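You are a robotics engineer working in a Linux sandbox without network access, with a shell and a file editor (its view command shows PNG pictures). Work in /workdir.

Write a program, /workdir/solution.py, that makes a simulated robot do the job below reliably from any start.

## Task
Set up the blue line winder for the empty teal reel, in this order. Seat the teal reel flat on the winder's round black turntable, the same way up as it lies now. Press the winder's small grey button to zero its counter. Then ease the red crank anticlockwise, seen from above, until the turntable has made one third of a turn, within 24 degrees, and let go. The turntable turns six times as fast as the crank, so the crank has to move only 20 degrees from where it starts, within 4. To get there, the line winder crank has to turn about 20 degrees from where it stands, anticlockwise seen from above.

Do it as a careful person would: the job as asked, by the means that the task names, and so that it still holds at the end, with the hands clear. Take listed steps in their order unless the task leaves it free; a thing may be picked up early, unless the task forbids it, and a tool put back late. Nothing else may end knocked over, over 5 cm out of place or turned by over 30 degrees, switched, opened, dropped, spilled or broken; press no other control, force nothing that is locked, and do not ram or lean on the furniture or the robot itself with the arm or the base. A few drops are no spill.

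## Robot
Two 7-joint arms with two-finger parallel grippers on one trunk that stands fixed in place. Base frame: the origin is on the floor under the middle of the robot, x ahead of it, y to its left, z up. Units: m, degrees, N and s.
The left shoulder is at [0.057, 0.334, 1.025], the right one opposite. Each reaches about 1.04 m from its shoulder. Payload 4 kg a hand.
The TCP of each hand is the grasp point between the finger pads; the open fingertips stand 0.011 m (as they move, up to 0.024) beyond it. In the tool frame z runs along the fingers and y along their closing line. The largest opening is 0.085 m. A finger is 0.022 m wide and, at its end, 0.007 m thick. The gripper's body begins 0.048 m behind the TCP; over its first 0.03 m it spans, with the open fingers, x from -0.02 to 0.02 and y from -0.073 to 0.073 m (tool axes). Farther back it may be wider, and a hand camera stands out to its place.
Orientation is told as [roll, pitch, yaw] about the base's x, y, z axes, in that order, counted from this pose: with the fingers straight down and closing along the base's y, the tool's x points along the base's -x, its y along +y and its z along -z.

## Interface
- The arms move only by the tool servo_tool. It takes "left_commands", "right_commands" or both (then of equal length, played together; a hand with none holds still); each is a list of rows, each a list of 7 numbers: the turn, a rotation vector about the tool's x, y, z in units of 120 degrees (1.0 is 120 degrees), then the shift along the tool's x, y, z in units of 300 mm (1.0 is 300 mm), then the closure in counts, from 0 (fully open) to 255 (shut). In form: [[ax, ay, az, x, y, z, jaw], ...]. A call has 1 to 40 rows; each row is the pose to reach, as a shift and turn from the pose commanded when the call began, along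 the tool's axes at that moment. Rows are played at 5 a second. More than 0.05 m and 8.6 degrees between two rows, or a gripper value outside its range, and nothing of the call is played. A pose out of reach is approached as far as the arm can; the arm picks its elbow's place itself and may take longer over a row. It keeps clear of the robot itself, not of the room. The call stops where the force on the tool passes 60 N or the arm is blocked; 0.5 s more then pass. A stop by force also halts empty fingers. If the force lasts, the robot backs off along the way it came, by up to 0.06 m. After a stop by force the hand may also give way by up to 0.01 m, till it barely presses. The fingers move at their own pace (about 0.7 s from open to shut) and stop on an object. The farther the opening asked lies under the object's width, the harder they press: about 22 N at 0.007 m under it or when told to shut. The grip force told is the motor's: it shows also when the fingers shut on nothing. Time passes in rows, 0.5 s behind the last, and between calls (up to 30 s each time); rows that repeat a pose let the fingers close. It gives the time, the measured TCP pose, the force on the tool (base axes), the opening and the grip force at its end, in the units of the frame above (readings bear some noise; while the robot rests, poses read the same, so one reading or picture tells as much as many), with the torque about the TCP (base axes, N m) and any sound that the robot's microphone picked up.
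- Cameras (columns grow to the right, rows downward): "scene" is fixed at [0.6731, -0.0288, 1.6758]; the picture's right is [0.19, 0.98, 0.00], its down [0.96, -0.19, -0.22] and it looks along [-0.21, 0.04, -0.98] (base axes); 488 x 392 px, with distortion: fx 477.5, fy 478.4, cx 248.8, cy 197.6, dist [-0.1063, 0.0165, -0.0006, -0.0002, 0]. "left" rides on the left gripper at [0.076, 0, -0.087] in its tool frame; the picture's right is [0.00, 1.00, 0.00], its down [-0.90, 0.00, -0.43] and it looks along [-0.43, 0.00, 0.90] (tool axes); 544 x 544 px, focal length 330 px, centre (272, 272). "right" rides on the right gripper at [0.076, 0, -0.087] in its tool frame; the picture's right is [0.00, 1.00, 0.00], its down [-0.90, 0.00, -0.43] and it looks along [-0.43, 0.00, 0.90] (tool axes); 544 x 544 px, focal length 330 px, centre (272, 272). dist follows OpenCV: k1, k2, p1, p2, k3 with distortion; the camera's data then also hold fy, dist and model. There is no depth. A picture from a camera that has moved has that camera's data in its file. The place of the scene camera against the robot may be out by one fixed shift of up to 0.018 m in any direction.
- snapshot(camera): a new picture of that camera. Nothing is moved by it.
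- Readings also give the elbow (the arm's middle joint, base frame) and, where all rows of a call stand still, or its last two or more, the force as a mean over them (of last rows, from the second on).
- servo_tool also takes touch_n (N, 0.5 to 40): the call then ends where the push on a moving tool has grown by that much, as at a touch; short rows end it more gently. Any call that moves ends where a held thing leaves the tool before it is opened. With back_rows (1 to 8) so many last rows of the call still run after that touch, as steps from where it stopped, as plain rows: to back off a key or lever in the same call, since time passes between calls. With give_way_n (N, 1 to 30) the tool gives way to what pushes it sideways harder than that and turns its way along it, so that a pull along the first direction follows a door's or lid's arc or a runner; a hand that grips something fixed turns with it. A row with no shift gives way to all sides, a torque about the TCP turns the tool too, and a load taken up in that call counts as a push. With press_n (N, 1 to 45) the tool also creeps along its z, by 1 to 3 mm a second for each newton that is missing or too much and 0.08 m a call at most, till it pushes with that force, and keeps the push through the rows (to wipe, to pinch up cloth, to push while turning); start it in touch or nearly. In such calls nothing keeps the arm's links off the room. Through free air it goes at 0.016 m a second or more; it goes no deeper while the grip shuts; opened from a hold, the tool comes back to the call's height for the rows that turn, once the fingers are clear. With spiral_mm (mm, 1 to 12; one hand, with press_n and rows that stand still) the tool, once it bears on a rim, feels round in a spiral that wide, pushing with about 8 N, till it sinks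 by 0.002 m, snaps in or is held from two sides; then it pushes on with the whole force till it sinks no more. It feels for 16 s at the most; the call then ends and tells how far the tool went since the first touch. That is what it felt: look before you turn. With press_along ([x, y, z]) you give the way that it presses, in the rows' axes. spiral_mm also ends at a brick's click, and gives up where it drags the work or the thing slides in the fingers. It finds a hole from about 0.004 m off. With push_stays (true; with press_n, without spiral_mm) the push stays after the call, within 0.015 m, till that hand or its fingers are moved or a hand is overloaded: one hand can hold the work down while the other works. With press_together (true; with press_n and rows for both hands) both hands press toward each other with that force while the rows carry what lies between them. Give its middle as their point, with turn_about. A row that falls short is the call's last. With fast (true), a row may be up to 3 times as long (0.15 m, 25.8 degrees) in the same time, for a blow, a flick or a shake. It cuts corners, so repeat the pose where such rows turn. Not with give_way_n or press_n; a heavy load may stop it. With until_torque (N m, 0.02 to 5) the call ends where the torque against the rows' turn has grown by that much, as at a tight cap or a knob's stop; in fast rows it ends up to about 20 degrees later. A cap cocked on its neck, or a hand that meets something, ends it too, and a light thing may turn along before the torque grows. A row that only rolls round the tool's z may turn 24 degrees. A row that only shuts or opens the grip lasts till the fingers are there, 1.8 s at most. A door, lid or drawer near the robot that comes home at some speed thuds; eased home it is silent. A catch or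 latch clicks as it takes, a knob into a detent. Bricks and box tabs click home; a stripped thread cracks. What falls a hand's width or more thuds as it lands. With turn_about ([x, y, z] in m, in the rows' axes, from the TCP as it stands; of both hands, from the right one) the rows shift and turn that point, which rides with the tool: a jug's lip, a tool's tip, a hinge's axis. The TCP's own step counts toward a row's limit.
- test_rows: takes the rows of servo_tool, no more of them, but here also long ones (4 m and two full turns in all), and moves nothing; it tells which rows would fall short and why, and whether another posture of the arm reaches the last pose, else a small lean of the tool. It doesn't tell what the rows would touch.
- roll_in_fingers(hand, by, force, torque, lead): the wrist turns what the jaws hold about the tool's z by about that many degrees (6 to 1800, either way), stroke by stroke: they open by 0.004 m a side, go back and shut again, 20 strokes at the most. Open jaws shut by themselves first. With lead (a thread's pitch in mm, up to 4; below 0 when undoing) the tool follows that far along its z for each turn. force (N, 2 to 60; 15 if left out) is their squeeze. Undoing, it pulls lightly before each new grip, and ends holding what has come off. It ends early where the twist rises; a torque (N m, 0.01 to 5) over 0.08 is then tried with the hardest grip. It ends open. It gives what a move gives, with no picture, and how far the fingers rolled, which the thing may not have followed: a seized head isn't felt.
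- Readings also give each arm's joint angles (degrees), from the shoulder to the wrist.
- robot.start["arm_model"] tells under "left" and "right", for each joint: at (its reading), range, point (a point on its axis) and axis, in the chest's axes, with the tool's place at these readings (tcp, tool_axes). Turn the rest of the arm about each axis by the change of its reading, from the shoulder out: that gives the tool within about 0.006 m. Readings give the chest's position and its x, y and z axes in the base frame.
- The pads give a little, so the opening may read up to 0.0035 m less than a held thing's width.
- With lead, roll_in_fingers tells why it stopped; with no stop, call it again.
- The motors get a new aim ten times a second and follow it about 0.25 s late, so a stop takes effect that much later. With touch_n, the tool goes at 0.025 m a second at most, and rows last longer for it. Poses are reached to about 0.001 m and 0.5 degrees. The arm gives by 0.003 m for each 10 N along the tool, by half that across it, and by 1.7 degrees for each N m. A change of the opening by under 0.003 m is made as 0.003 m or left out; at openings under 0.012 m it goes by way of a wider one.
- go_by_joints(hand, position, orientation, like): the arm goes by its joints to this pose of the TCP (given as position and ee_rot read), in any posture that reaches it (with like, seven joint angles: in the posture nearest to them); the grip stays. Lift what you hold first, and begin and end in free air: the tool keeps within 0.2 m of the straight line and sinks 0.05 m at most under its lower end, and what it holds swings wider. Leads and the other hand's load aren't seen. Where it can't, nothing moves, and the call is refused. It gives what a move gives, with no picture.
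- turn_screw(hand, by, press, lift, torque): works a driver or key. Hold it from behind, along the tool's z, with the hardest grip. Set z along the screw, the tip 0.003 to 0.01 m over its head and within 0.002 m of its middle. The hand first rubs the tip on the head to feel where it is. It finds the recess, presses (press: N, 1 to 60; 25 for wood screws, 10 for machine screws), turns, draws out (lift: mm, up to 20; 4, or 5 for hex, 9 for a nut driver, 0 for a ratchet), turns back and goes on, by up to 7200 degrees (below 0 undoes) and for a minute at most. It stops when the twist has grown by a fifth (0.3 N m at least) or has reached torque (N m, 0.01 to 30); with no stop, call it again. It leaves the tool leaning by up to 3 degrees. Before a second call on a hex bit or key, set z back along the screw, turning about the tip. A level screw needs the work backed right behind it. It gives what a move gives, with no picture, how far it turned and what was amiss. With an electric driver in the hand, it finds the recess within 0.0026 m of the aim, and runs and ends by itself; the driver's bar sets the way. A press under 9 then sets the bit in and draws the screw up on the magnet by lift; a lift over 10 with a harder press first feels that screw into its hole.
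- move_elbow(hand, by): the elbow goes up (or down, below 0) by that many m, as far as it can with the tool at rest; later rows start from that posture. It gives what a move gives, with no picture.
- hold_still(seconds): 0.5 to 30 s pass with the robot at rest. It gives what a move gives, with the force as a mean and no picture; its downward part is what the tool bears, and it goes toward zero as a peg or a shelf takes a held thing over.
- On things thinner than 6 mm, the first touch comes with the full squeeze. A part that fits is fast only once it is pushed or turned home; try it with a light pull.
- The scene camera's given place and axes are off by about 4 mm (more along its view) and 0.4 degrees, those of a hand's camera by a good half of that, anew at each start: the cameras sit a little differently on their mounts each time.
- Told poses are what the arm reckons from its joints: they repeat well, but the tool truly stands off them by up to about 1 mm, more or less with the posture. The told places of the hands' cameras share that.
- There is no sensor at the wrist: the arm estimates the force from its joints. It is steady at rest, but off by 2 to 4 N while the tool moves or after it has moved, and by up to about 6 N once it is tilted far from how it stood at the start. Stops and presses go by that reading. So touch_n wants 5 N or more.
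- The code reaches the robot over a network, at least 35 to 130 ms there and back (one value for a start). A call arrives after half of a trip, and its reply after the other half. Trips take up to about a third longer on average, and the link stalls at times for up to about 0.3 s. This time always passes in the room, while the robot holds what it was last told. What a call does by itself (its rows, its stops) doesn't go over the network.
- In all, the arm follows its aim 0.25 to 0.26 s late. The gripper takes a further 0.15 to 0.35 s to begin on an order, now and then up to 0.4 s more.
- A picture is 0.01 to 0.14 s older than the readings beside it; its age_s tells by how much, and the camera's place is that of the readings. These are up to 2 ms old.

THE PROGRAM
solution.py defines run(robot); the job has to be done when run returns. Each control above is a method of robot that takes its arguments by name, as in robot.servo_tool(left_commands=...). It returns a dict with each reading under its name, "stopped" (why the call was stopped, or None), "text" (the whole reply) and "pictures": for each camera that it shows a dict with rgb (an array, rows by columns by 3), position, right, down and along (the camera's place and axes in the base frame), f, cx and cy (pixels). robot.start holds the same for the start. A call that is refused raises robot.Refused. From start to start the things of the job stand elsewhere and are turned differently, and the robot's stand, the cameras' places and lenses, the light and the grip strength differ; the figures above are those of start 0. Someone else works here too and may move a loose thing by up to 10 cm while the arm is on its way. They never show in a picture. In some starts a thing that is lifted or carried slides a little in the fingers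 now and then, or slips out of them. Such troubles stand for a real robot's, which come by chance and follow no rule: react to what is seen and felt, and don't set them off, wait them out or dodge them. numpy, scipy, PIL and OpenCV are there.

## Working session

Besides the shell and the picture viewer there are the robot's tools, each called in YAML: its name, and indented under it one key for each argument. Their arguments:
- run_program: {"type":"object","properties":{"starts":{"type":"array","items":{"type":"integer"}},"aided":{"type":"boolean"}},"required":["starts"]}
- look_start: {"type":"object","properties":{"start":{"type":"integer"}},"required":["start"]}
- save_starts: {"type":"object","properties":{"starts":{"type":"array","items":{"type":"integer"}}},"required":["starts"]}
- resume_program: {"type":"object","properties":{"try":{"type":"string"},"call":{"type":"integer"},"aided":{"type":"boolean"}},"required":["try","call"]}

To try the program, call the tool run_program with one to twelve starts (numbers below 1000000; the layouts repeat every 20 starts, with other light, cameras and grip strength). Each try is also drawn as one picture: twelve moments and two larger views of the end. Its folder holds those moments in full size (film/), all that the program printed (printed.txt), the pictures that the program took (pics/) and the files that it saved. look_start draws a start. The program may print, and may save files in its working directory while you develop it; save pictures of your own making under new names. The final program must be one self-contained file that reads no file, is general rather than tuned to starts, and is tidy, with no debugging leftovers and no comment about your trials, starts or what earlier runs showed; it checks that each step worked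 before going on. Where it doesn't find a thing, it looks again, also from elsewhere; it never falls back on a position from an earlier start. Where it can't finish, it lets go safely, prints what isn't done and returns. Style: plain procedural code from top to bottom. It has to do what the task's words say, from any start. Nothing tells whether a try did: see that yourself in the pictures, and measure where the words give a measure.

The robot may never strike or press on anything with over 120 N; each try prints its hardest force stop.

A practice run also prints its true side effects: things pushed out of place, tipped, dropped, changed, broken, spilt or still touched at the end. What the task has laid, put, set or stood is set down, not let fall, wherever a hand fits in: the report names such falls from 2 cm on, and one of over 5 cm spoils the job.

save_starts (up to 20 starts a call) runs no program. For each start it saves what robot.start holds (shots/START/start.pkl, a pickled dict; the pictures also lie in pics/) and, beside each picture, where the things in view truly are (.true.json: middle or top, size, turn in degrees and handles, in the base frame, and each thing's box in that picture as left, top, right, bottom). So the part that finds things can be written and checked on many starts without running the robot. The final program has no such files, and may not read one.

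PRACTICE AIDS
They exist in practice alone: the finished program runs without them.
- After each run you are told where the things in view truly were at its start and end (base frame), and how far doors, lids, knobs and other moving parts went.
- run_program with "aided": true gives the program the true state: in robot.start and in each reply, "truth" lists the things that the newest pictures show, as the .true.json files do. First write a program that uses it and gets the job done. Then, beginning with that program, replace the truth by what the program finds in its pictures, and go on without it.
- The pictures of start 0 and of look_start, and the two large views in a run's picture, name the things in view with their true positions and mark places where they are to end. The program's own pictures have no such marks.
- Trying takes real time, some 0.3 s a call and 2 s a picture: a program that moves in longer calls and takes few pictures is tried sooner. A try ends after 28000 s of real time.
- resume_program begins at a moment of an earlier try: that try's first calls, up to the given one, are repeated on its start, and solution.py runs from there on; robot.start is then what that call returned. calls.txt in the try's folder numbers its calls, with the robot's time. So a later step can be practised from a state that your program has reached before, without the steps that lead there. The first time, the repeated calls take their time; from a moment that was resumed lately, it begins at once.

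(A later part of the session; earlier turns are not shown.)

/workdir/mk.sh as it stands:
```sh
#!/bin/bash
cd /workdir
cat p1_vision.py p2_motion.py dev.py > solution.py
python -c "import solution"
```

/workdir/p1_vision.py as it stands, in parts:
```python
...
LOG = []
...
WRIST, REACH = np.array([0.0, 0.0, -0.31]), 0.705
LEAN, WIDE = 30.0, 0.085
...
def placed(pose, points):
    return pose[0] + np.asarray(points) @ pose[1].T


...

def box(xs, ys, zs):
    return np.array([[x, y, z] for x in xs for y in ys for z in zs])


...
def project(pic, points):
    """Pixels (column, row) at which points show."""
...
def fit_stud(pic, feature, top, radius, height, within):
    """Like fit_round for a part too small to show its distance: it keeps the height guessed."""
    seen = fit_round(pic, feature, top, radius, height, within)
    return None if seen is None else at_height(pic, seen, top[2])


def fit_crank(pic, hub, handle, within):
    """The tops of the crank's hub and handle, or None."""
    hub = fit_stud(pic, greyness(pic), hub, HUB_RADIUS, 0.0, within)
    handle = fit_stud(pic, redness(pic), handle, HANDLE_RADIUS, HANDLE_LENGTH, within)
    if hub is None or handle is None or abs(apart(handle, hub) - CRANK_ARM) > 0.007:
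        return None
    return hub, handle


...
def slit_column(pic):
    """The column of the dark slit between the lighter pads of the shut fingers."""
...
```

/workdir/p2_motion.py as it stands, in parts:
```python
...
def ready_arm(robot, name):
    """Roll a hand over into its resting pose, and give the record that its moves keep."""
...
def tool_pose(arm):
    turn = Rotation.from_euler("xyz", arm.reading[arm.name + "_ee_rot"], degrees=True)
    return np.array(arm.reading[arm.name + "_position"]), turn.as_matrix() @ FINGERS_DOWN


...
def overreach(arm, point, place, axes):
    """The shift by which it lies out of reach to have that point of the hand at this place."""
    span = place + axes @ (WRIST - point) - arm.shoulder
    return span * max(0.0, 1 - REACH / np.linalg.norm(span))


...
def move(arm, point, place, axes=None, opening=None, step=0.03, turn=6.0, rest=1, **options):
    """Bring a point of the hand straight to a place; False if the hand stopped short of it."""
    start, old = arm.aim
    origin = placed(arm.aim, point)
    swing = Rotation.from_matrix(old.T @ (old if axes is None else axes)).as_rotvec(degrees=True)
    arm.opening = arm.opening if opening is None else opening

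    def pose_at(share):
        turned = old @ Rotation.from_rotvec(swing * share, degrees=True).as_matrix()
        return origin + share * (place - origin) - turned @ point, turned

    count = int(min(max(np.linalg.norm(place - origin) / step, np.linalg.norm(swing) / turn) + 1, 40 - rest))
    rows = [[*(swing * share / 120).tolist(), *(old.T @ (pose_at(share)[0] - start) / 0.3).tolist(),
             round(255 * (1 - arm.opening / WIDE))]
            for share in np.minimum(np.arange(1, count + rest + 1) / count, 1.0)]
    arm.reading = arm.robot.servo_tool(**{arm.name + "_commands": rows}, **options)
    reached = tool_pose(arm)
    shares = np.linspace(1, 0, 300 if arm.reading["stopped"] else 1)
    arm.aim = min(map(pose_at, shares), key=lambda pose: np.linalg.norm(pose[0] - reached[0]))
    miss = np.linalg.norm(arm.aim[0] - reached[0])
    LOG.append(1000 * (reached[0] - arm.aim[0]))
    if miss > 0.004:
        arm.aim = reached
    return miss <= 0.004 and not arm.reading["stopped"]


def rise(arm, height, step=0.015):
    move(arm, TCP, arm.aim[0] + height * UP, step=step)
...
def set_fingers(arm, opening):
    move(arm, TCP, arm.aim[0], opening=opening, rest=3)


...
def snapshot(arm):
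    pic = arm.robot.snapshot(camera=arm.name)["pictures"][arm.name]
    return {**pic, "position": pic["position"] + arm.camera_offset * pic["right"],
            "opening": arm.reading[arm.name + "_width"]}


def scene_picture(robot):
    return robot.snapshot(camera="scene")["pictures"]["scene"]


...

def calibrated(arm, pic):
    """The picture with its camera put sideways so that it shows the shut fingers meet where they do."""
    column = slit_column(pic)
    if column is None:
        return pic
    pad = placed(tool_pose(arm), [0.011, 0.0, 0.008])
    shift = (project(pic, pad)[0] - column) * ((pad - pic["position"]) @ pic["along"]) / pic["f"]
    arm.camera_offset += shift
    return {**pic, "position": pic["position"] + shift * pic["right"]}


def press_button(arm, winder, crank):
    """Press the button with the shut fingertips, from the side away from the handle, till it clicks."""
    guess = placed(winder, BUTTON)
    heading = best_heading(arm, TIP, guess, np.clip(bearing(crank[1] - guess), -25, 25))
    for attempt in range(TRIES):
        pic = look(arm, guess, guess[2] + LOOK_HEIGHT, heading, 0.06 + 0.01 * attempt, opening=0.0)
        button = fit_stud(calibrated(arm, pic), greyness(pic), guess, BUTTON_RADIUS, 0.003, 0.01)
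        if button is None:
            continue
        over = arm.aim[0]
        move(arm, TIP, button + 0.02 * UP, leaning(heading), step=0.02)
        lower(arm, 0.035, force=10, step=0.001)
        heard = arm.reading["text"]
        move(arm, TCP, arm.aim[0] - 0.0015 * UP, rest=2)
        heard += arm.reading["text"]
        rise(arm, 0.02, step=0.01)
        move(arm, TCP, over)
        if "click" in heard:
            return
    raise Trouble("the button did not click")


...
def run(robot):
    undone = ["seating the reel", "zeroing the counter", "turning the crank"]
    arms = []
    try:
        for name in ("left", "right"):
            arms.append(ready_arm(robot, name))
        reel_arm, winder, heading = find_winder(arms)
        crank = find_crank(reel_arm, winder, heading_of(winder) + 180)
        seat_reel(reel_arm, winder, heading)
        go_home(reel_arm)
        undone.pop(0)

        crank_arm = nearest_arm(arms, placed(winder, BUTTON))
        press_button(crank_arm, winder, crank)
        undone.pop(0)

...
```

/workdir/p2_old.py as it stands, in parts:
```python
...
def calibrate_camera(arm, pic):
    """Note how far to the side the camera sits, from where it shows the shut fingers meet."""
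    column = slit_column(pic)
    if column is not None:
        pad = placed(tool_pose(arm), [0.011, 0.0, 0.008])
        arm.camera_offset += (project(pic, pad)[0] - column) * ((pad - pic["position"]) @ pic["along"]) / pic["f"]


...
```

run_program:
  starts: [3,4,5,7,9,11,12,13]
  aided: true

```text
start 3: the program ran to its end; ended at 103 s after 53 calls; force stops 0; side effects: none; picture: runs/011_start3/film.png
truly, at the start (base frame, m): fly reel middle [0.628, 0.07, 0.783], turned -90.0 degrees; winder cradle top [0.77, 0.13, 0.794], turned -90.0 degrees; line winder zero button middle [0.715, -0.03, 0.792], slid to -0.0 (shut 0.0, open 0.003); line winder crank middle [0.759, -0.01, 0.854], turned to 0.0 degrees (shut 0.0, open 360.0); wax applicator middle [0.39, -0.09, 0.78], turned -90.0 degrees; dubbing pick middle [0.594, 0.17, 0.764], turned -95.0 degrees; line wax tin middle [0.5, -0.1, 0.77], turned -90.0 degrees; resin head fly middle [0.674, 0.268, 0.775], turned -90.0 degrees; whip finisher middle [0.603, 0.317, 0.764], turned -86.0 degrees; fly reel middle [0.628, -0.06, 0.783], turned -90.0 degrees; resin head fly middle [0.702, 0.268, 0.775], turned -90.0 degrees; cork pad middle [0.69, 0.27, 0.766], turned -90.0 degrees; line winder cradle middle [0.77, 0.13, 0.794], turned to 0.0 degrees (shut 0.0, open 360.0)
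truly, at the end (base frame, m): fly reel middle [0.768, 0.133, 0.817], turned 29.0 degrees; winder cradle top [0.77, 0.13, 0.794], turned 29.0 degrees; line winder zero button middle [0.715, -0.03, 0.792], slid to -0.0 (shut 0.0, open 0.003); line winder crank middle [0.761, -0.021, 0.854], turned to 19.8 degrees (shut 0.0, open 360.0); whip finisher middle [0.603, 0.317, 0.764], turned -86.0 degrees; ultraviolet torch switch middle [0.695, 0.418, 0.792], turned to -18.0 degrees (shut -18.0, open 18.0); resin head fly middle [0.674, 0.268, 0.775], turned -90.0 degrees; bead head hook middle [0.582, 0.465, 0.762], turned -180.0 degrees; dubbing pick middle [0.594, 0.17, 0.764], turned -95.0 degrees; resin head fly middle [0.702, 0.268, 0.775], turned -90.0 degrees; cork pad middle [0.69, 0.27, 0.766], turned -90.0 degrees; ultraviolet torch middle [0.695, 0.42, 0.773], turned -15.0 degrees; bead head hook middle [0.582, 0.525, 0.762], turned -180.0 degrees; line wax tin middle [0.5, -0.1, 0.77], turned -90.0 degrees; bead head hook middle [0.582, 0.585, 0.762], turned -180.0 degrees; wax applicator middle [0.39, -0.09, 0.78], turned -90.0 degrees
truly, parts that move: line winder zero button slides from 0 (shut) to 3 (open) mm: -0 at the start, -0 to 3 on the way, -0 at the end; line winder crank turns from 0 (shut) to 360 (open) degrees: 0 at the start, -0.1 to 19.8 on the way, 19.8 at the end; line winder cradle turns from 0 (shut) to 360 (open) degrees: 0 at the start, -0.3 to 118.6 on the way, 118.6 at the end; ultraviolet torch switch turns from -18 (shut) to 18 (open) degrees: -18 at the start, -18 to -18 on the way, -18 at the end; drying wheel clip disc turns from 0 (shut) to 360 (open) degrees: -0 at the start, -0 to -0 on the way, -0 at the end; line winder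 supply spool turns from 0 (shut) to 360 (open) degrees: 0 at the start, -0.5 to 158.1 on the way, 158.1 at the end

start 4: the program ran to its end; ended at 107 s after 55 calls; force stops 0; side effects: none; picture: runs/011_start4/film.png
truly, at the start (base frame, m): fly reel middle [0.678, 0.07, 0.783], turned -90.0 degrees; winder cradle top [0.82, 0.13, 0.794], turned -90.0 degrees; line winder zero button middle [0.765, -0.03, 0.792], slid to -0.0 (shut 0.0, open 0.003); line winder crank middle [0.809, -0.01, 0.854], turned to 0.0 degrees (shut 0.0, open 360.0); wax applicator middle [0.44, -0.09, 0.78], turned -90.0 degrees; line wax tin middle [0.55, -0.1, 0.77], turned -90.0 degrees; dubbing pick middle [0.644, 0.17, 0.764], turned -95.0 degrees; whip finisher middle [0.653, 0.317, 0.764], turned -86.0 degrees; resin head fly middle [0.724, 0.268, 0.775], turned -90.0 degrees; fly reel middle [0.678, -0.06, 0.783], turned -90.0 degrees; cork pad middle [0.74, 0.27, 0.766], turned -90.0 degrees; resin head fly middle [0.752, 0.268, 0.775], turned -90.0 degrees
truly, at the end (base frame, m): fly reel middle [0.818, 0.133, 0.817], turned 32.0 degrees; winder cradle top [0.82, 0.13, 0.794], turned 32.0 degrees; line winder zero button middle [0.765, -0.03, 0.792], slid to -0.0 (shut 0.0, open 0.003); line winder crank middle [0.811, -0.021, 0.854], turned to 20.3 degrees (shut 0.0, open 360.0); whip finisher middle [0.653, 0.317, 0.764], turned -86.0 degrees; bead head hook middle [0.632, 0.465, 0.762], turned -180.0 degrees; resin head fly middle [0.724, 0.268, 0.775], turned -90.0 degrees; dubbing pick middle [0.644, 0.17, 0.764], turned -95.0 degrees; ultraviolet torch switch middle [0.745, 0.418, 0.792], turned to -18.0 degrees (shut -18.0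, open 18.0); resin head fly middle [0.752, 0.268, 0.775], turned -90.0 degrees; cork pad middle [0.74, 0.27, 0.766], turned -90.0 degrees; ultraviolet torch middle [0.745, 0.42, 0.773], turned -15.0 degrees; bead head hook middle [0.632, 0.525, 0.762], turned -180.0 degrees; line wax tin middle [0.55, -0.1, 0.77], turned -90.0 degrees; wax applicator middle [0.44, -0.09, 0.78], turned -90.0 degrees
truly, parts that move: line winder zero button slides from 0 (shut) to 3 (open) mm: -0 at the start, -0 to 3 on the way, -0 at the end; line winder crank turns from 0 (shut) to 360 (open) degrees: 0 at the start, -0.1 to 20.3 on the way, 20.3 at the end; ultraviolet torch switch turns from -18 (shut) to 18 (open) degrees: -18 at the start, -18 to -18 on the way, -18 at the end; line winder supply spool turns from 0 (shut) to 360 (open) degrees: 0 at the start, -0.5 to 162.4 on the way, 162.4 at the end; line winder cradle turns from 0 (shut) to 360 (open) degrees: 0 at the start, -0.4 to 121.8 on the way, 121.8 at the end

start 5: the program ran to its end; ended at 104 s after 55 calls; force stops 0; side effects: none; picture: runs/011_start5/film.png
truly, at the start (base frame, m): fly reel middle [0.578, 0.07, 0.783], turned -90.0 degrees; winder cradle top [0.72, 0.13, 0.794], turned -90.0 degrees; line winder zero button middle [0.665, -0.03, 0.792], slid to -0.0 (shut 0.0, open 0.003); line winder crank middle [0.709, -0.01, 0.854], turned to 0.0 degrees (shut 0.0, open 360.0); wax applicator middle [0.34, -0.09, 0.78], turned -90.0 degrees; line wax tin middle [0.45, -0.1, 0.77], turned -90.0 degrees; dubbing pick middle [0.544, 0.17, 0.764], turned -95.0 degrees; fly reel middle [0.578, -0.06, 0.783], turned -90.0 degrees; resin head fly middle [0.624, 0.268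, 0.775], turned -90.0 degrees; whip finisher middle [0.553, 0.317, 0.764], turned -86.0 degrees; resin head fly middle [0.652, 0.268, 0.775], turned -90.0 degrees; cork pad middle [0.64, 0.27, 0.766], turned -90.0 degrees; line winder cradle middle [0.72, 0.13, 0.794], turned to 0.0 degrees (shut 0.0, open 360.0); line winder supply spool middle [0.78, 0.08, 0.854], turned to 0.0 degrees (shut 0.0, open 360.0)
truly, at the end (base frame, m): fly reel middle [0.718, 0.132, 0.817], turned 29.0 degrees; winder cradle top [0.72, 0.13, 0.794], turned 28.0 degrees; line winder zero button middle [0.665, -0.03, 0.792], slid to -0.0 (shut 0.0, open 0.003); line winder crank middle [0.711, -0.021, 0.854], turned to 19.7 degrees (shut 0.0, open 360.0); ultraviolet torch switch middle [0.645, 0.418, 0.792], turned to -18.0 degrees (shut -18.0, open 18.0); whip finisher middle [0.553, 0.317, 0.764], turned -86.0 degrees; resin head fly middle [0.624, 0.268, 0.775], turned -90.0 degrees; resin head fly middle [0.652, 0.268, 0.775], turned -90.0 degrees; cork pad middle [0.64, 0.27, 0.766], turned -90.0 degrees; ultraviolet torch middle [0.645, 0.42, 0.773], turned -15.0 degrees; dubbing pick middle [0.544, 0.17, 0.764], turned -95.0 degrees; drying wheel clip disc middle [0.844, 0.46, 0.895], turned to -0.0 degrees (shut 0.0, open 360.0); rotary vise cam lever middle [0.69, 0.661, 0.925], turned to 70.0 degrees (shut 0.0, open 70.0); hook hone middle [0.77, 0.3, 0.768], turned -10.0 degrees; line winder cradle middle [0.72, 0.13, 0.794], turned to 118.2 degrees (shut 0.0, open 360.0); line wax tin middle [0.45, -0.1, 0.77], turned -90.0 degrees
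truly, parts that move: line winder zero button slides from 0 (shut) to 3 (open) mm: -0 at the start, -0 to 3 on the way, -0 at the end; line winder crank turns from 0 (shut) to 360 (open) degrees: 0 at the start, 0 to 20.4 on the way, 19.7 at the end; line winder cradle turns from 0 (shut) to 360 (open) degrees: 0 at the start, -0.3 to 122.6 on the way, 118.2 at the end; line winder supply spool turns from 0 (shut) to 360 (open) degrees: 0 at the start, -0.4 to 163.5 on the way, 157.6 at the end; ultraviolet torch switch turns from -18 (shut) to 18 (open) degrees: -18 at the start, -18 to -18 on the way, -18 at the end; drying wheel clip disc turns from 0 (shut) to 360 (open) degrees: -0 at the start, -0 to -0 on the way, -0 at the end; rotary vise cam lever turns from 0 (shut) to 70 (open) degrees: 70 at the start, 70 to 70 on the way, 70 at the end

start 7: the program ran to its end; ended at 107 s after 53 calls; force stops 0; side effects: none; picture: runs/011_start7/film.png
truly, at the start (base frame, m): fly reel middle [0.628, 0.02, 0.783], turned -90.0 degrees; winder cradle top [0.77, 0.08, 0.794], turned -90.0 degrees; line winder zero button middle [0.715, -0.08, 0.792], slid to -0.0 (shut 0.0, open 0.003); line winder crank middle [0.759, -0.06, 0.854], turned to 0.0 degrees (shut 0.0, open 360.0); dubbing pick middle [0.594, 0.12, 0.764], turned -95.0 degrees; whip finisher middle [0.602, 0.267, 0.764], turned -86.0 degrees; resin head fly middle [0.673, 0.218, 0.775], turned -90.0 degrees; resin head fly middle [0.701, 0.218, 0.775], turned -90.0 degrees; cork pad middle [0.69, 0.22, 0.766], turned -90.0 degrees; wax applicator middle [0.39, -0.14, 0.78], turned -90.0 degrees; ultraviolet torch switch middle [0.694, 0.368, 0.792], turned to -18.0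 degrees (shut -18.0, open 18.0); line wax tin middle [0.5, -0.15, 0.77], turned -90.0 degrees; bead head hook middle [0.582, 0.415, 0.762], turned -180.0 degrees; ultraviolet torch middle [0.695, 0.37, 0.773], turned -15.0 degrees; line winder cradle middle [0.77, 0.08, 0.794], turned to 0.0 degrees (shut 0.0, open 360.0); bead head hook middle [0.582, 0.475, 0.762], turned -180.0 degrees
truly, at the end (base frame, m): fly reel middle [0.768, 0.082, 0.817], turned 31.0 degrees; winder cradle top [0.77, 0.08, 0.794], turned 31.0 degrees; line winder zero button middle [0.715, -0.08, 0.792], slid to -0.0 (shut 0.0, open 0.003); line winder crank middle [0.761, -0.071, 0.854], turned to 20.1 degrees (shut 0.0, open 360.0); whip finisher middle [0.602, 0.267, 0.764], turned -86.0 degrees; ultraviolet torch switch middle [0.694, 0.368, 0.792], turned to -18.0 degrees (shut -18.0, open 18.0); ultraviolet torch middle [0.695, 0.37, 0.773], turned -15.0 degrees; resin head fly middle [0.673, 0.218, 0.775], turned -90.0 degrees; line wax tin middle [0.5, -0.15, 0.77], turned -90.0 degrees; rotary vise cam lever middle [0.74, 0.611, 0.925], turned to 70.0 degrees (shut 0.0, open 70.0); resin head fly middle [0.701, 0.218, 0.775], turned -90.0 degrees; cork pad middle [0.69, 0.22, 0.766], turned -90.0 degrees; dubbing pick middle [0.594, 0.12, 0.764], turned -95.0 degrees; rotary vise crank middle [0.73, 0.652, 0.947], turned to 0.0 degrees (shut 0.0, open 360.0); wax applicator middle [0.39, -0.14, 0.78], turned -90.0 degrees; fly reel middle [0.628, -0.11, 0.783], turned -90.0 degrees
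truly, parts that move: line winder zero button slides from 0 (shut) to 3 (open) mm: -0 at the start, -0 to 3 on the way, -0 at the end; line winder crank turns from 0 (shut) to 360 (open) degrees: 0 at the start, 0 to 20.2 on the way, 20.1 at the end; ultraviolet torch switch turns from -18 (shut) to 18 (open) degrees: -18 at the start, -18 to -18 on the way, -18 at the end; line winder cradle turns from 0 (shut) to 360 (open) degrees: 0 at the start, 0 to 121.2 on the way, 120.6 at the end; rotary vise cam lever turns from 0 (shut) to 70 (open) degrees: 70 at the start, 70 to 70 on the way, 70 at the end; line winder supply spool turns from 0 (shut) to 360 (open) degrees: 0 at the start, 0 to 161.6 on the way, 160.8 at the end; rotary vise crank turns from 0 (shut) to 360 (open) degrees: 0 at the start, 0 to 0 on the way, 0 at the end

start 9: the program ran to its end; ended at 106 s after 55 calls; force stops 0; side effects: none; picture: runs/011_start9/film.png
truly, at the start (base frame, m): fly reel middle [0.678, 0.07, 0.783], turned -90.0 degrees; winder cradle top [0.82, 0.13, 0.794], turned -90.0 degrees; line winder zero button middle [0.765, -0.03, 0.792], slid to -0.0 (shut 0.0, open 0.003); line winder crank middle [0.809, -0.01, 0.854], turned to 0.0 degrees (shut 0.0, open 360.0); wax applicator middle [0.44, -0.09, 0.78], turned -90.0 degrees; line wax tin middle [0.55, -0.1, 0.77], turned -90.0 degrees; dubbing pick middle [0.644, 0.17, 0.764], turned -95.0 degrees; whip finisher middle [0.653, 0.317, 0.764], turned -86.0 degrees; resin head fly middle [0.724, 0.268, 0.775], turned -90.0 degrees; fly reel middle [0.678, -0.06, 0.783], turned -90.0 degrees; cork pad middle [0.74, 0.27, 0.766], turned -90.0 degrees; resin head fly middle [0.752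, 0.268, 0.775], turned -90.0 degrees
truly, at the end (base frame, m): fly reel middle [0.818, 0.132, 0.817], turned 34.0 degrees; winder cradle top [0.82, 0.13, 0.794], turned 34.0 degrees; line winder zero button middle [0.765, -0.03, 0.792], slid to -0.0 (shut 0.0, open 0.003); line winder crank middle [0.811, -0.021, 0.854], turned to 20.7 degrees (shut 0.0, open 360.0); whip finisher middle [0.653, 0.317, 0.764], turned -86.0 degrees; resin head fly middle [0.724, 0.268, 0.775], turned -90.0 degrees; dubbing pick middle [0.644, 0.17, 0.764], turned -95.0 degrees; ultraviolet torch switch middle [0.745, 0.418, 0.792], turned to -18.0 degrees (shut -18.0, open 18.0); resin head fly middle [0.752, 0.268, 0.775], turned -90.0 degrees; cork pad middle [0.74, 0.27, 0.766], turned -90.0 degrees; ultraviolet torch middle [0.745, 0.42, 0.773], turned -15.0 degrees; line wax tin middle [0.55, -0.1, 0.77], turned -90.0 degrees; wax applicator middle [0.44, -0.09, 0.78], turned -90.0 degrees; bead head hook middle [0.632, 0.585, 0.762], turned -180.0 degrees
truly, parts that move: line winder zero button slides from 0 (shut) to 3 (open) mm: -0 at the start, -0 to 3 on the way, -0 at the end; line winder crank turns from 0 (shut) to 360 (open) degrees: 0 at the start, -0.5 to 20.7 on the way, 20.7 at the end; ultraviolet torch switch turns from -18 (shut) to 18 (open) degrees: -18 at the start, -18 to -18 on the way, -18 at the end; line winder supply spool turns from 0 (shut) to 360 (open) degrees: 0 at the start, -4.3 to 165.6 on the way, 165.6 at the end; line winder cradle turns from 0 (shut) to 360 (open) degrees: 0 at the start, -3.2 to 124.2 on the way, 124.2 at the end

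start 11: the program ran to its end; ended at 106 s after 53 calls; force stops 0; side effects: none; picture: runs/011_start11/film.png
truly, at the start (base frame, m): fly reel middle [0.678, 0.02, 0.783], turned -90.0 degrees; winder cradle top [0.82, 0.08, 0.794], turned -90.0 degrees; line winder zero button middle [0.765, -0.08, 0.792], slid to -0.0 (shut 0.0, open 0.003); line winder crank middle [0.809, -0.06, 0.854], turned to 0.0 degrees (shut 0.0, open 360.0); wax applicator middle [0.44, -0.14, 0.78], turned -90.0 degrees; line wax tin middle [0.55, -0.15, 0.77], turned -90.0 degrees; dubbing pick middle [0.644, 0.12, 0.764], turned -95.0 degrees; whip finisher middle [0.652, 0.267, 0.764], turned -86.0 degrees; fly reel middle [0.678, -0.11, 0.783], turned -90.0 degrees
truly, at the end (base frame, m): fly reel middle [0.819, 0.082, 0.817], turned 27.0 degrees; winder cradle top [0.82, 0.08, 0.794], turned 27.0 degrees; line winder zero button middle [0.765, -0.08, 0.792], slid to -0.0 (shut 0.0, open 0.003); line winder crank middle [0.811, -0.07, 0.854], turned to 19.5 degrees (shut 0.0, open 360.0); whip finisher middle [0.652, 0.267, 0.764], turned -86.0 degrees; ultraviolet torch switch middle [0.744, 0.368, 0.792], turned to -18.0 degrees (shut -18.0, open 18.0); line wax tin middle [0.55, -0.15, 0.77], turned -90.0 degrees; wax applicator middle [0.44, -0.14, 0.78], turned -90.0 degrees; ultraviolet torch middle [0.745, 0.37, 0.773], turned -15.0 degrees; resin head fly middle [0.723, 0.218, 0.775], turned -90.0 degrees; dubbing pick middle [0.644, 0.12, 0.764], turned -95.0 degrees; resin head fly middle [0.751, 0.218, 0.775], turned -90.0 degrees; cork pad middle [0.74, 0.22, 0.766], turned -90.0 degrees; rotary vise cam lever middle [0.79,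 0.611, 0.925], turned to 70.0 degrees (shut 0.0, open 70.0); fly reel middle [0.678, -0.11, 0.783], turned -90.0 degrees; rotary vise crank middle [0.78, 0.652, 0.947], turned to 0.0 degrees (shut 0.0, open 360.0)
truly, parts that move: line winder zero button slides from 0 (shut) to 3 (open) mm: -0 at the start, -0 to 3 on the way, -0 at the end; line winder crank turns from 0 (shut) to 360 (open) degrees: 0 at the start, -0.1 to 19.5 on the way, 19.5 at the end; ultraviolet torch switch turns from -18 (shut) to 18 (open) degrees: -18 at the start, -18 to -18 on the way, -18 at the end; line winder supply spool turns from 0 (shut) to 360 (open) degrees: 0 at the start, -0.9 to 155.7 on the way, 155.7 at the end; line winder cradle turns from 0 (shut) to 360 (open) degrees: 0 at the start, -0.7 to 116.8 on the way, 116.8 at the end; rotary vise cam lever turns from 0 (shut) to 70 (open) degrees: 70 at the start, 70 to 70 on the way, 70 at the end; rotary vise crank turns from 0 (shut) to 360 (open) degrees: 0 at the start, 0 to 0 on the way, 0 at the end

start 12: the program ran to its end; ended at 109 s after 55 calls; force stops 0; side effects: none; picture: runs/011_start12/film.png
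truly, at the start (base frame, m): fly reel middle [0.628, 0.02, 0.783], turned -90.0 degrees; winder cradle top [0.77, 0.08, 0.794], turned -90.0 degrees; line winder zero button middle [0.715, -0.08, 0.792], slid to -0.0 (shut 0.0, open 0.003); line winder crank middle [0.759, -0.06, 0.854], turned to 0.0 degrees (shut 0.0, open 360.0); wax applicator middle [0.39, -0.14, 0.78], turned -90.0 degrees; line wax tin middle [0.5, -0.15, 0.77], turned -90.0 degrees; dubbing pick middle [0.594, 0.12, 0.764], turned -95.0 degrees; fly reel middle [0.628, -0.11, 0.783], turned -90.0 degrees; whip finisher middle [0.602, 0.267, 0.764], turned -86.0 degrees; resin head fly middle [0.673, 0.218, 0.775], turned -90.0 degrees; resin head fly middle [0.701, 0.218, 0.775], turned -90.0 degrees; cork pad middle [0.69, 0.22, 0.766], turned -90.0 degrees
truly, at the end (base frame, m): fly reel middle [0.769, 0.083, 0.817], turned 24.0 degrees; winder cradle top [0.77, 0.08, 0.794], turned 28.0 degrees; line winder zero button middle [0.715, -0.08, 0.792], slid to -0.0 (shut 0.0, open 0.003); line winder crank middle [0.761, -0.071, 0.854], turned to 19.7 degrees (shut 0.0, open 360.0); whip finisher middle [0.602, 0.267, 0.764], turned -86.0 degrees; ultraviolet torch switch middle [0.694, 0.368, 0.792], turned to -18.0 degrees (shut -18.0, open 18.0); bead head hook middle [0.582, 0.415, 0.762], turned -180.0 degrees; ultraviolet torch middle [0.695, 0.37, 0.773], turned -15.0 degrees; resin head fly middle [0.673, 0.218, 0.775], turned -90.0 degrees; bead head hook middle [0.582, 0.475, 0.762], turned -180.0 degrees; line wax tin middle [0.5, -0.15, 0.77], turned -90.0 degrees; resin head fly middle [0.701, 0.218, 0.775], turned -90.0 degrees; cork pad middle [0.69, 0.22, 0.766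], turned -90.0 degrees; dubbing pick middle [0.594, 0.12, 0.764], turned -95.0 degrees; bead head hook middle [0.582, 0.535, 0.762], turned -180.0 degrees; wax applicator middle [0.39, -0.14, 0.78], turned -90.0 degrees
truly, parts that move: line winder zero button slides from 0 (shut) to 3 (open) mm: -0 at the start, -0 to 3 on the way, -0 at the end; line winder crank turns from 0 (shut) to 360 (open) degrees: 0 at the start, -0.5 to 19.7 on the way, 19.7 at the end; ultraviolet torch switch turns from -18 (shut) to 18 (open) degrees: -18 at the start, -18 to -18 on the way, -18 at the end; line winder supply spool turns from 0 (shut) to 360 (open) degrees: 0 at the start, -3.9 to 157.6 on the way, 157.6 at the end; line winder cradle turns from 0 (shut) to 360 (open) degrees: 0 at the start, -2.9 to 118.2 on the way, 118.2 at the end

start 13: the program ran to its end; ended at 105 s after 53 calls; force stops 0; side effects: none; picture: runs/011_start13/film.png
truly, at the start (base frame, m): fly reel middle [0.628, 0.07, 0.783], turned -90.0 degrees; winder cradle top [0.77, 0.13, 0.794], turned -90.0 degrees; line winder zero button middle [0.715, -0.03, 0.792], slid to -0.0 (shut 0.0, open 0.003); line winder crank middle [0.759, -0.01, 0.854], turned to 0.0 degrees (shut 0.0, open 360.0); wax applicator middle [0.39, -0.09, 0.78], turned -90.0 degrees; line wax tin middle [0.5, -0.1, 0.77], turned -90.0 degrees; dubbing pick middle [0.594, 0.17, 0.764], turned -95.0 degrees; fly reel middle [0.628, -0.06, 0.783], turned -90.0 degrees; whip finisher middle [0.602, 0.317, 0.764], turned -86.0 degrees
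truly, at the end (base frame, m): fly reel middle [0.768, 0.133, 0.817], turned 28.0 degrees; winder cradle top [0.77, 0.13, 0.794], turned 28.0 degrees; line winder zero button middle [0.715, -0.03, 0.792], slid to -0.0 (shut 0.0, open 0.003); line winder crank middle [0.761, -0.021, 0.854], turned to 19.6 degrees (shut 0.0, open 360.0); whip finisher middle [0.602, 0.317, 0.764], turned -86.0 degrees; ultraviolet torch switch middle [0.694, 0.418, 0.792], turned to -18.0 degrees (shut -18.0, open 18.0); resin head fly middle [0.673, 0.268, 0.775], turned -90.0 degrees; bead head hook middle [0.582, 0.465, 0.762], turned -180.0 degrees; dubbing pick middle [0.594, 0.17, 0.764], turned -95.0 degrees; resin head fly middle [0.701, 0.268, 0.775], turned -90.0 degrees; cork pad middle [0.69, 0.27, 0.766], turned -90.0 degrees; ultraviolet torch middle [0.695, 0.42, 0.773], turned -15.0 degrees; bead head hook middle [0.582, 0.525, 0.762], turned -180.0 degrees; line wax tin middle [0.5, -0.1, 0.77], turned -90.0 degrees; drying wheel clip disc middle [0.894, 0.46, 0.895], turned to -0.0 degrees (shut 0.0, open 360.0); wax applicator middle [0.39, -0.09, 0.78], turned -90.0 degrees
truly, parts that move: line winder zero button slides from 0 (shut) to 3 (open) mm: -0 at the start, -0 to 3 on the way, -0 at the end; line winder crank turns from 0 (shut) to 360 (open) degrees: 0 at the start, -0.2 to 19.6 on the way, 19.6 at the end; ultraviolet torch switch turns from -18 (shut) to 18 (open) degrees: -18 at the start, -18 to -18 on the way, -18 at the end; drying wheel clip disc turns from 0 (shut) to 360 (open) degrees: -0 at the start, -0 to -0 on the way, -0 at the end; line winder supply spool turns from 0 (shut) to 360 (open) degrees: 0 at the start, -1.8 to 157.1 on the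 way, 157.1 at the end; line winder cradle turns from 0 (shut) to 360 (open) degrees: 0 at the start, -1.4 to 117.9 on the way, 117.9 at the end
```

```bash
cd /workdir && cut -c1-200 runs/011_start12/log.txt | sed -e 's/ q\[[^]]*\]//' | head -150
```

```text
#1 t=8.3 ready_arm left [0.5397, 0.3306, 1.1204] [-0.2, 30.0, -180.0] F[2.1, 1.7, -0.9] w0.085
#2 t=16.3 ready_arm right [0.5399, -0.3298, 1.12] [-0.1, 30.2, -180.0] F[0.3, -1.0, -0.5] w0.085
#3 PIC p01 scene find_winder/survey/scene_picture
        TRUE fly reel [0.628, 0.02, 0.783] -90.0 0
        TRUE line winder crank [0.759, -0.06, 0.854] 0.0
      fit_dish [0.7682 0.0661 0.8075] [1.]
      spot_winder [0.7682 0.0661 0.8075] yaw 2.6 tilt 0.0 [1.]
#4 t=20.4 find_winder left [0.7771, 0.0426, 0.9939] [-0.2, 30.0, 179.9] F[1.6, 1.4, -0.3] w0.085
      miss [ 0.2  0.1 -0.3] True
#5 PIC p02 left find_winder
        TRUE line winder cradle [0.77, 0.08, 0.794] 0.0
        TRUE fly reel [0.628, -0.11, 0.783] -90.0 0
      fit_dish [0.7723 0.0764 0.7928] [1.]
      spot_winder [0.7723 0.0764 0.7928] yaw 0.3 tilt 0.0 [1.]
#6 t=22.7 find_winder left [0.7497, 0.0762, 0.8595] [-0.2, 30.0, 179.9] F[1.4, 0.5, 1.1] w0.085
      miss [-0.3 -0.1  0. ] True
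#7 PIC p03 left find_winder
      fit_dish [0.7723 0.0772 0.7927] [1.]
#8 t=24.4 find_winder/rise left [0.7504, 0.0765, 0.9393] [-0.2, 30.0, 180.0] F[2.1, 0.5, -0.1] w0.085
      miss [ 0.4  0.2 -0.2] True
#9 t=26.4 find_crank left [0.7454, -0.0624, 0.9394] [0.0, 29.9, -179.6] F[1.7, 1.1, 0.7] w0.085
      miss [-0.4  0.6  0. ] True
#10 PIC p04 left find_crank
      fit_crank [ 0.7916 -0.0628  0.8427] [ 0.7427 -0.0624  0.8867] angle -0.40 [0.92 1.  ]
      spot_reel [0.638  0.012  0.7587] [0.48]
#11 t=29.3 seat_reel/find_reel left [0.5654, 0.0121, 0.9393] [0.1, 29.9, -179.5] F[2.7, -0.3, 2.1] w0.085
      miss [-0.3  0.5 -0.1] True
#12 PIC p05 left seat_reel/find_reel
      spot_reel [0.632  0.018  0.7757] [0.47]
      fit_reel [0.6271 0.0165 0.7583] yaw -90.1 tilt 0.5 [0.96 0.94]
#13 t=31.7 seat_reel/take_reel left [0.6228, -0.0141, 0.8414] [0.5, 29.8, -179.3] F[2.7, 1.6, 1.0] w0.0261
      miss [0.4 0.  0.1] True
#14 PIC p06 left seat_reel/take_reel
      fit_reel [0.6274 0.0169 0.7575] yaw -89.8 tilt 0.6 [0.94 0.38]
#15 t=35.9 seat_reel/take_reel left [0.622, -0.0139, 0.8143] [0.4, 29.8, -179.3] F[1.2, 1.8, 2.7] w0.0261 stopped in row 17 (left hand): the force on the tool changed by
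      miss [-0.4  0.1 -0.1] False
#16 t=36.9 seat_reel/take_reel left [0.6222, -0.0141, 0.8167] [0.5, 29.8, -179.3] F[1.0, 1.5, 0.4] w0.0261
      miss [-0.2 -0.1  0.3] True
#17 t=38.8 seat_reel/take_reel/set_fingers left [0.6223, -0.014, 0.8165] [0.4, 29.8, -179.3] F[1.3, 1.5, 0.3] w0.009
      miss [-0.1 -0.   0.1] True
#18 PIC p07 left seat_reel/take_reel/held_reel
        TRUE fly reel [0.628, 0.016, 0.783] -90.0 0
      fit_reel [0.6273 0.0137 0.7572] yaw -89.5 tilt 0.4 [0.95 0.47]
#19 t=41.1 seat_reel/put_reel/carry_reel left [0.6229, -0.015, 0.8656] [0.1, 29.8, -179.4] F[2.4, 1.2, -1.4] w0.009
      miss [ 0.5 -0.7 -0.2] True
#20 PIC p08 left seat_reel/put_reel/carry_reel/held_reel
        TRUE fly reel [0.629, 0.016, 0.832] -90.0 0
      fit_reel [0.6278 0.013  0.8067] yaw -89.4 tilt 0.1 [0.95 0.47]
#21 t=43.6 seat_reel/put_reel/carry_reel left [0.642, 0.0476, 0.8654] [0.1, 29.8, -179.4] F[2.4, 0.0, -0.8] w0.009
      miss [-0.2 -0.8 -0.1] True
#22 PIC p09 left seat_reel/put_reel/carry_reel/held_reel
        TRUE fly reel [0.648, 0.078, 0.829] -93.0 1
      fit_reel [0.6468 0.0753 0.803 ] yaw -92.4 tilt 1.1 [0.95 0.46]
#23 t=47.3 seat_reel/put_reel/carry_reel left [0.7669, 0.0492, 0.8685] [-0.7, 30.8, 180.0] F[0.4, 2.9, 0.4] w0.009
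      miss [ 0.6  0.4 -0.2] True
#24 PIC p10 left seat_reel/put_reel/carry_reel/held_reel
        TRUE fly reel [0.773, 0.08, 0.832] -93.0 0
      fit_reel [0.7728 0.0771 0.8071] yaw -92.9 tilt 0.4 [0.96 0.45]
#25 t=51.3 seat_reel/put_reel left [0.7674, 0.0491, 0.854] [-0.7, 30.8, 180.0] F[1.4, 1.7, 1.4] w0.009 stopped in row 15 (left hand): the force on the tool changed by as 
      miss [ 1.  -0.1 -0. ] False
#26 PIC p11 left seat_reel/put_reel/held_reel
        TRUE fly reel [0.774, 0.08, 0.818] -93.0 0
        TRUE line winder crank [0.759, -0.06, 0.854] 0.1
        TRUE line winder cradle [0.77, 0.08, 0.794] 0.8
      fit_reel [0.7731 0.0771 0.7931] yaw -92.9 tilt 0.5 [0.96 0.45]
#27 t=53.3 seat_reel/let_go/set_fingers left [0.7673, 0.049, 0.8539] [-0.7, 30.8, 180.0] F[1.5, 1.6, 0.9] w0.0261
      miss [ 0.9 -0.2 -0.1] True
#28 t=55.1 seat_reel/let_go/rise left [0.7673, 0.0489, 0.9145] [-0.6, 30.8, 180.0] F[1.3, 0.0, -3.1] w0.0261
      miss [ 0.9 -0.3  0.5] True
#29 t=56.8 seat_reel/find_reel left [0.6996, 0.0792, 0.9397] [-0.1, 30.2, -179.6] F[1.4, 0.3, -0.3] w0.085
      miss [ 0.2 -0.7  0.3] True
#30 PIC p12 left seat_reel/find_reel
        TRUE fly reel [0.774, 0.08, 0.817] -93.0 0
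        TRUE line winder cradle [0.77, 0.08, 0.794] 0.7
      spot_reel [0.788  0.078  0.7757] [0.65]
      fit_reel [0.7728 0.0765 0.7931] yaw -92.6 tilt 0.3 [0.95 1.  ]
#31 t=60.5 go_home left [0.5404, 0.3297, 1.1202] [0.0, 29.9, 179.9] F[1.7, 0.4, 1.2] w0.085
      miss [ 0.4 -0.3  0.2] True
#32 t=63.8 press_button right [0.6435, -0.1174, 0.9398] [0.1, 30.3, -154.8] F[-0.4, -0.8, -1.9] w0.0
      miss [-0.1  0.5  0.4] True
#33 PIC p13 right press_button
      slit_column 272.0 [0.82]
#34 t=66.2 press_button right [0.7137, -0.0796, 0.8397] [0.1, 30.3, -154.8] F[0.0, -1.6, 0.2] w0.0
      miss [-0.3  0.6  0.7] True
#35 t=73.1 press_button/lower right [0.7143, -0.0791, 0.8172] [0.1, 30.4, -154.8] F[0.0, -2.2, 2.0] w0.0 heard: click stopped in row 31 (right hand): the force on the t
      miss [ 0.3  1.1 -0. ] False
#36 t=74.4 press_button right [0.7143, -0.0791, 0.8168] [0.1, 30.4, -154.8] F[-0.2, -2.3, 3.3] w0.0
      miss [0.3 1.1 1.1] True
#37 t=75.8 press_button/rise right [0.7149, -0.0791, 0.835] [0.1, 30.3, -154.8] F[-0.5, -1.8, -1.9] w0.0
      miss [ 0.9  1.1 -0.7] True
#38 t=77.6 press_button right [0.644, -0.1171, 0.9383] [0.1, 30.3, -154.8] F[0.3, -0.4, -0.8] w0.0
      miss [ 0.4  0.8 -1.1] True
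#39 t=79.7 turn_crank/find_crank right [0.7459, -0.0615, 0.9389] [-0.2, 30.3, 179.4] F[-0.8, -0.8, -0.8] w0.085
      miss [ 0.1  0.9 -0.5] True
#40 PIC p14 right turn_crank/find_crank
      fit_crank [ 0.7914 -0.0597  0.8427] [ 0.7409 -0.0597  0.8867] angle -0.05 [0.9 1. ]
#41 t=81.5 turn_crank right [0.7349, -0.0592, 0.922] [-0.2, 30.3, 180.0] F[2.0, 1.2, -0.7] w0.0406
      miss [-0.   0.5 -0.1] True
#42 t=84.0 turn_crank/lower right [0.7348, -0.0589, 0.881] [-0.2, 30.2, 180.0] F[-0.4, -1.0, -0.1] w0.0406
      miss [-0.1  0.8 -1.1] True
#43 t=85.8 turn_crank/set_fingers right [0.735, -0.0594, 0.8813] [-0.1, 30.2, 179.9] F[-1.2, -3.2, -0.2] w0.016
      miss [ 0.1  0.3 -0.8] True
#44 t=90.8 turn_crank/swing_crank right [0.738, -0.0775, 0.8814] [0.1, 29.9, -160.2] F[-2.9, -2.4, 0.3] w0.016
      miss [-0.2  1.2 -0.7] True
#45 PIC p15 right turn_crank
        TRUE fly reel [0.769, 0.084, 0.817] 18.0 0
        TRUE line winder crank [0.76, -0.07, 0.854] 18.7
        TRUE line winder cradle [0.77, 0.08, 0.794] 112.2
      fit_crank [ 0.7915 -0.0594  0.8427] [ 0.7437 -0.0758  0.8867] angle 18.94 [0.9  0.77]
#46 t=92.4 turn_crank/swing_crank right [0.7384, -0.0782, 0.8815] [0.1, 30.0, -159.2] F[-4.0, -1.7, 0.4] w0.016
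      miss [-0.1  1.2 -0.6] True
#47 PIC p16 right turn_crank
        TRUE fly reel [0.769, 0.083, 0.817] 24.0 0
        TRUE line winder crank [0.761, -0.07, 0.854] 19.6
        TRUE line winder cradle [0.77, 0.08, 0.794] 117.7
      fit_crank [ 0.7914 -0.0594  0.8427] [ 0.7439 -0.0765  0.8867] angle 19.79 [0.9  0.75]
#48 t=94.5 turn_crank/let_go/set_fingers right [0.7391, -0.0782, 0.8818] [0.1, 30.1, -159.2] F[-1.2, -1.6, -0.8] w0.0331
      miss [ 0.6  1.2 -0.3] True
#49 t=96.1 turn_crank/let_go/rise right [0.7384, -0.0786, 0.9413] [0.1, 30.1, -159.2] F[1.6, -0.1, -0.8] w0.0331
      miss [-0.1  0.8 -0.8] True
#50 t=97.8 turn_crank/find_crank right [0.7487, -0.0775, 0.9389] [0.1, 30.0, -160.1] F[0.0, 0.6, -0.5] w0.085
      miss [ 0.1  1.2 -0.5] True
#51 PIC p17 right turn_crank/find_crank
        TRUE line winder crank [0.761, -0.071, 0.854] 19.7
        TRUE line winder cradle [0.77, 0.08, 0.794] 118.2
      fit_crank [ 0.7912 -0.0596  0.8427] [ 0.7437 -0.0767  0.8867] angle 19.78 [0.9 1. ]
#52 t=101.6 go_home right [0.5399, -0.3298, 1.1188] [-0.2, 30.3, -180.0] F[1.0, -1.0, 0.8] w0.085
      miss [-0.1  0.2 -1.2] True
#53 t=105.2 find_reel left [0.6996, 0.0766, 0.9392] [-0.1, 29.9, -179.6] F[2.5, 2.9, 1.6] w0.085
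      miss [-0.4 -0.1 -0.2] True
#54 PIC p18 left find_reel
      spot_reel [0.776  0.087  0.7757] [0.63]
      fit_reel [0.7718 0.0776 0.7934] yaw 24.6 tilt 0.3 [0.96 1.  ]
#55 t=109.0 go_home left [0.5403, 0.3296, 1.12] [-0.1, 30.1, 179.9] F[3.1, 1.1, 0.5] w0.085
      miss [ 0.3 -0.4  0. ] True
```

View /workdir/runs/011_start12/film.png

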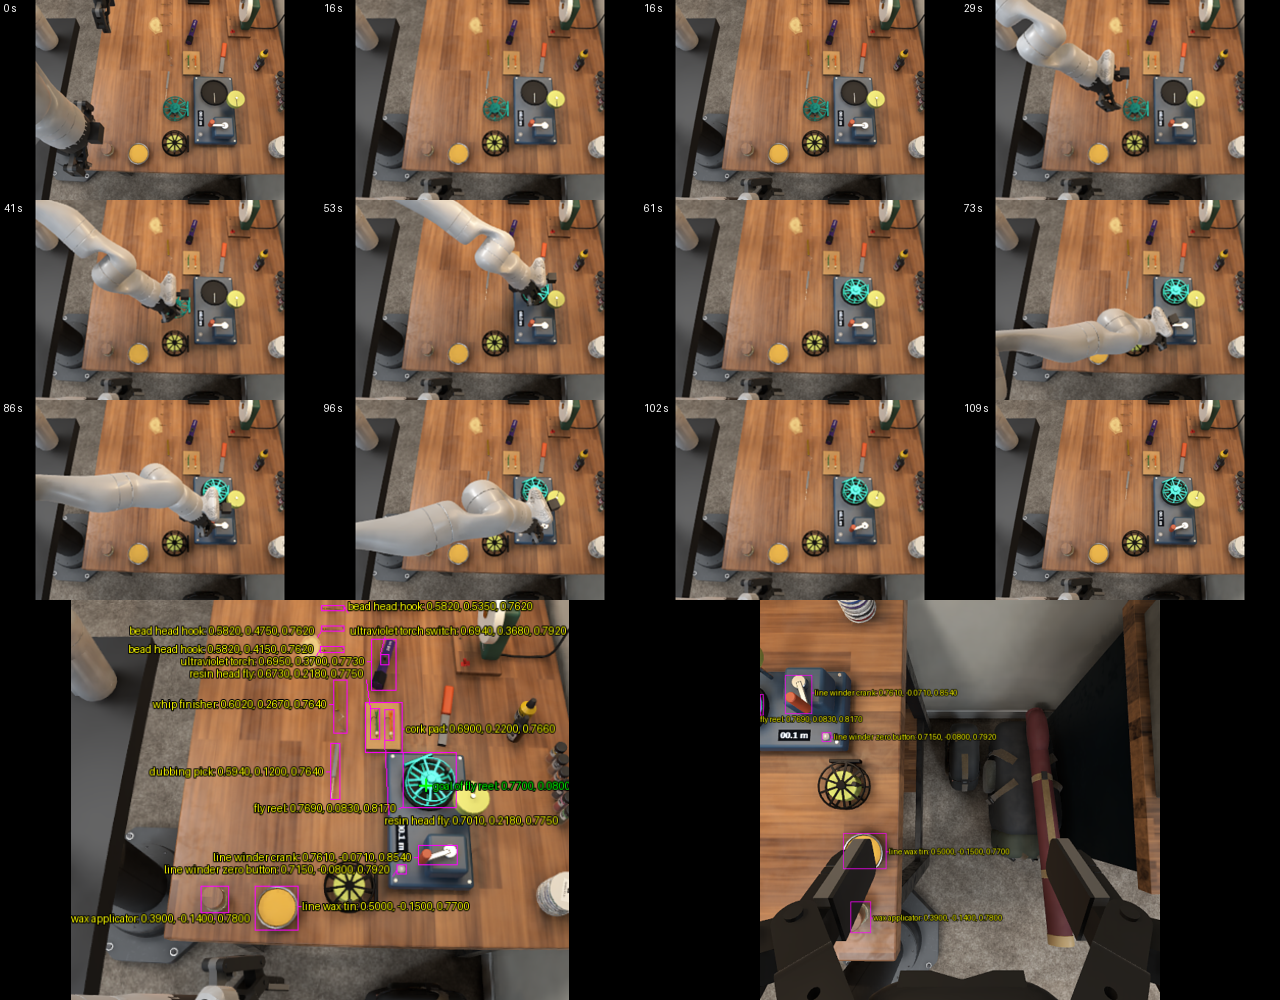

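```bash
cd /workdir && cat > pl.py <<'EOF'
import sys,glob,re,numpy as np
np.set_printoptions(precision=1,suppress=True,sign=' ')
num=lambda s:np.array([float(x) for x in re.findall(r'-?\d+\.?\d*(?:e-?\d+)?',s)])
for run in sys.argv[1:]:
  for d in sorted(glob.glob(f'runs/{run}*')):
    dish=None; out=[]; who=''; first=True; miss=None
    for l in open(d+'/log.txt'):
        if l.startswith('#') and 'PIC' in l: who=l.split()[-1]
        if 'miss' in l: miss=num(l.split(']')[0])
        if 'fit_dish [' in l and who=='find_winder': dish=num(l.split(']')[0])
        if 'fit_reel' in l and 'put_reel' in who:
            if 'None' in l: out.append('None'); continue
            v=num(l.split('[')[1].split(']')[0])-dish
            if np.hypot(*v[:2])<0.02: out.append(f"{'H' if 'carry' in who else 'D'}{v*1000} m{miss[:2]} t{l.split('tilt')[1].split()[0]}")
    print(d[5:],*out)
EOF
python pl.py 011
```

```text
011_start11 H[-0.3  0.3 14. ] m[-0.5  0.6] t0.3 D[ 0.3  0.   0.2] m[ 0.1 -0.2] t0.4
011_start12 H[ 0.5 -0.1 14.4] m[ 0.6  0.4] t0.4 D[ 0.8 -0.1  0.4] m[ 1.  -0.1] t0.5
011_start13 H[-0.7  0.2 14.3] m[-0.6  0.5] t0.4 D[ 0.3 -0.3  0.4] m[ 0.3  0. ] t0.4
011_start3 H[-0.5 -0.1 13.7] m[-0.6 -0.3] t0.4 D[ 0.3  0.2  0.3] m[ 0.7 -0.2] t0.6
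011_start4 H[-0.5  0.6 14.1] m[-0.6  0.7] t0.6 D[ 0.3 -0.1  0.8] m[ 0.5 -0.2] t0.3
011_start5 H[-0.1  0.3 13.9] m[-0.   0.3] t0.4 D[ 0.  -0.1  0.9] m[ 0.2 -0.4] t0.5
011_start7 H[-0.2  0.3 14.7] m[ 0.2  0.3] t0.4 D[-0.1 -0.1  0.5] m[-0.1 -0.4] t0.2
011_start9 H[-1.   0.1 13.9] m[-0.5 -0.1] t0.1 D[ 0.4 -0.2  0.3] m[ 0.4 -0.6] t0.5
```

```bash
cd /workdir && python - <<'EOF'
s=open('p2_motion.py').read()
def rep(a,b):
    global s
    assert s.count(a)==1,(s.count(a),a)
    s=s.replace(a,b)
rep('''    miss = np.linalg.norm(arm.aim[0] - reached[0])
    LOG.append(1000 * (reached[0] - arm.aim[0]))
    if miss > 0.004:
        arm.aim = reached
    return miss <= 0.004 and not arm.reading["stopped"]
''','''    LOG.append(1000 * (reached[0] - arm.aim[0]))
    if np.linalg.norm(reached[0] - arm.aim[0]) > 0.004:
        arm.aim = reached
        return False
    arm.aim = (arm.aim[0] + excess(reached[0] - arm.aim[0], 0.0008), arm.aim[1])
    return not arm.reading["stopped"]
''')
rep('''    span = place + axes @ (WRIST - point) - arm.shoulder
    return span * max(0.0, 1 - REACH / np.linalg.norm(span))
''','''    return excess(place + axes @ (WRIST - point) - arm.shoulder, REACH)
''')
a=s.index('def calibrated('); b=s.index('def press_button(')
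s=s[:a]+s[b:]
rep('fit_stud(calibrated(arm, pic), greyness','fit_stud(pic, greyness')
rep('''def scene_picture(robot):''','''def calibrate_camera(arm):
    """Note how far to the side the camera sits, from where it shows the shut fingers meet."""
    set_fingers(arm, 0.0)
    pic = snapshot(arm)
    column = slit_column(pic)
    if column is not None:
        pad = placed(tool_pose(arm), [0.011, 0.0, 0.008])
        arm.camera_offset = (project(pic, pad)[0] - column) * ((pad - pic["position"]) @ pic["along"]) / pic["f"]
    set_fingers(arm, WIDE)


def scene_picture(robot):''')
rep('''            arms.append(ready_arm(robot, name))
''','''            arms.append(ready_arm(robot, name))
            calibrate_camera(arms[-1])
''')
open('p2_motion.py','w').write(s)
s=open('p1_vision.py').read()
rep('''def box(''','''def excess(vector, limit):
    """The part of a vector that goes beyond this length."""
    return vector * (1 - limit / max(np.linalg.norm(vector), limit))


def box(''')
open('p1_vision.py','w').write(s)
EOF
./mk.sh
```

```text
(no output)
```

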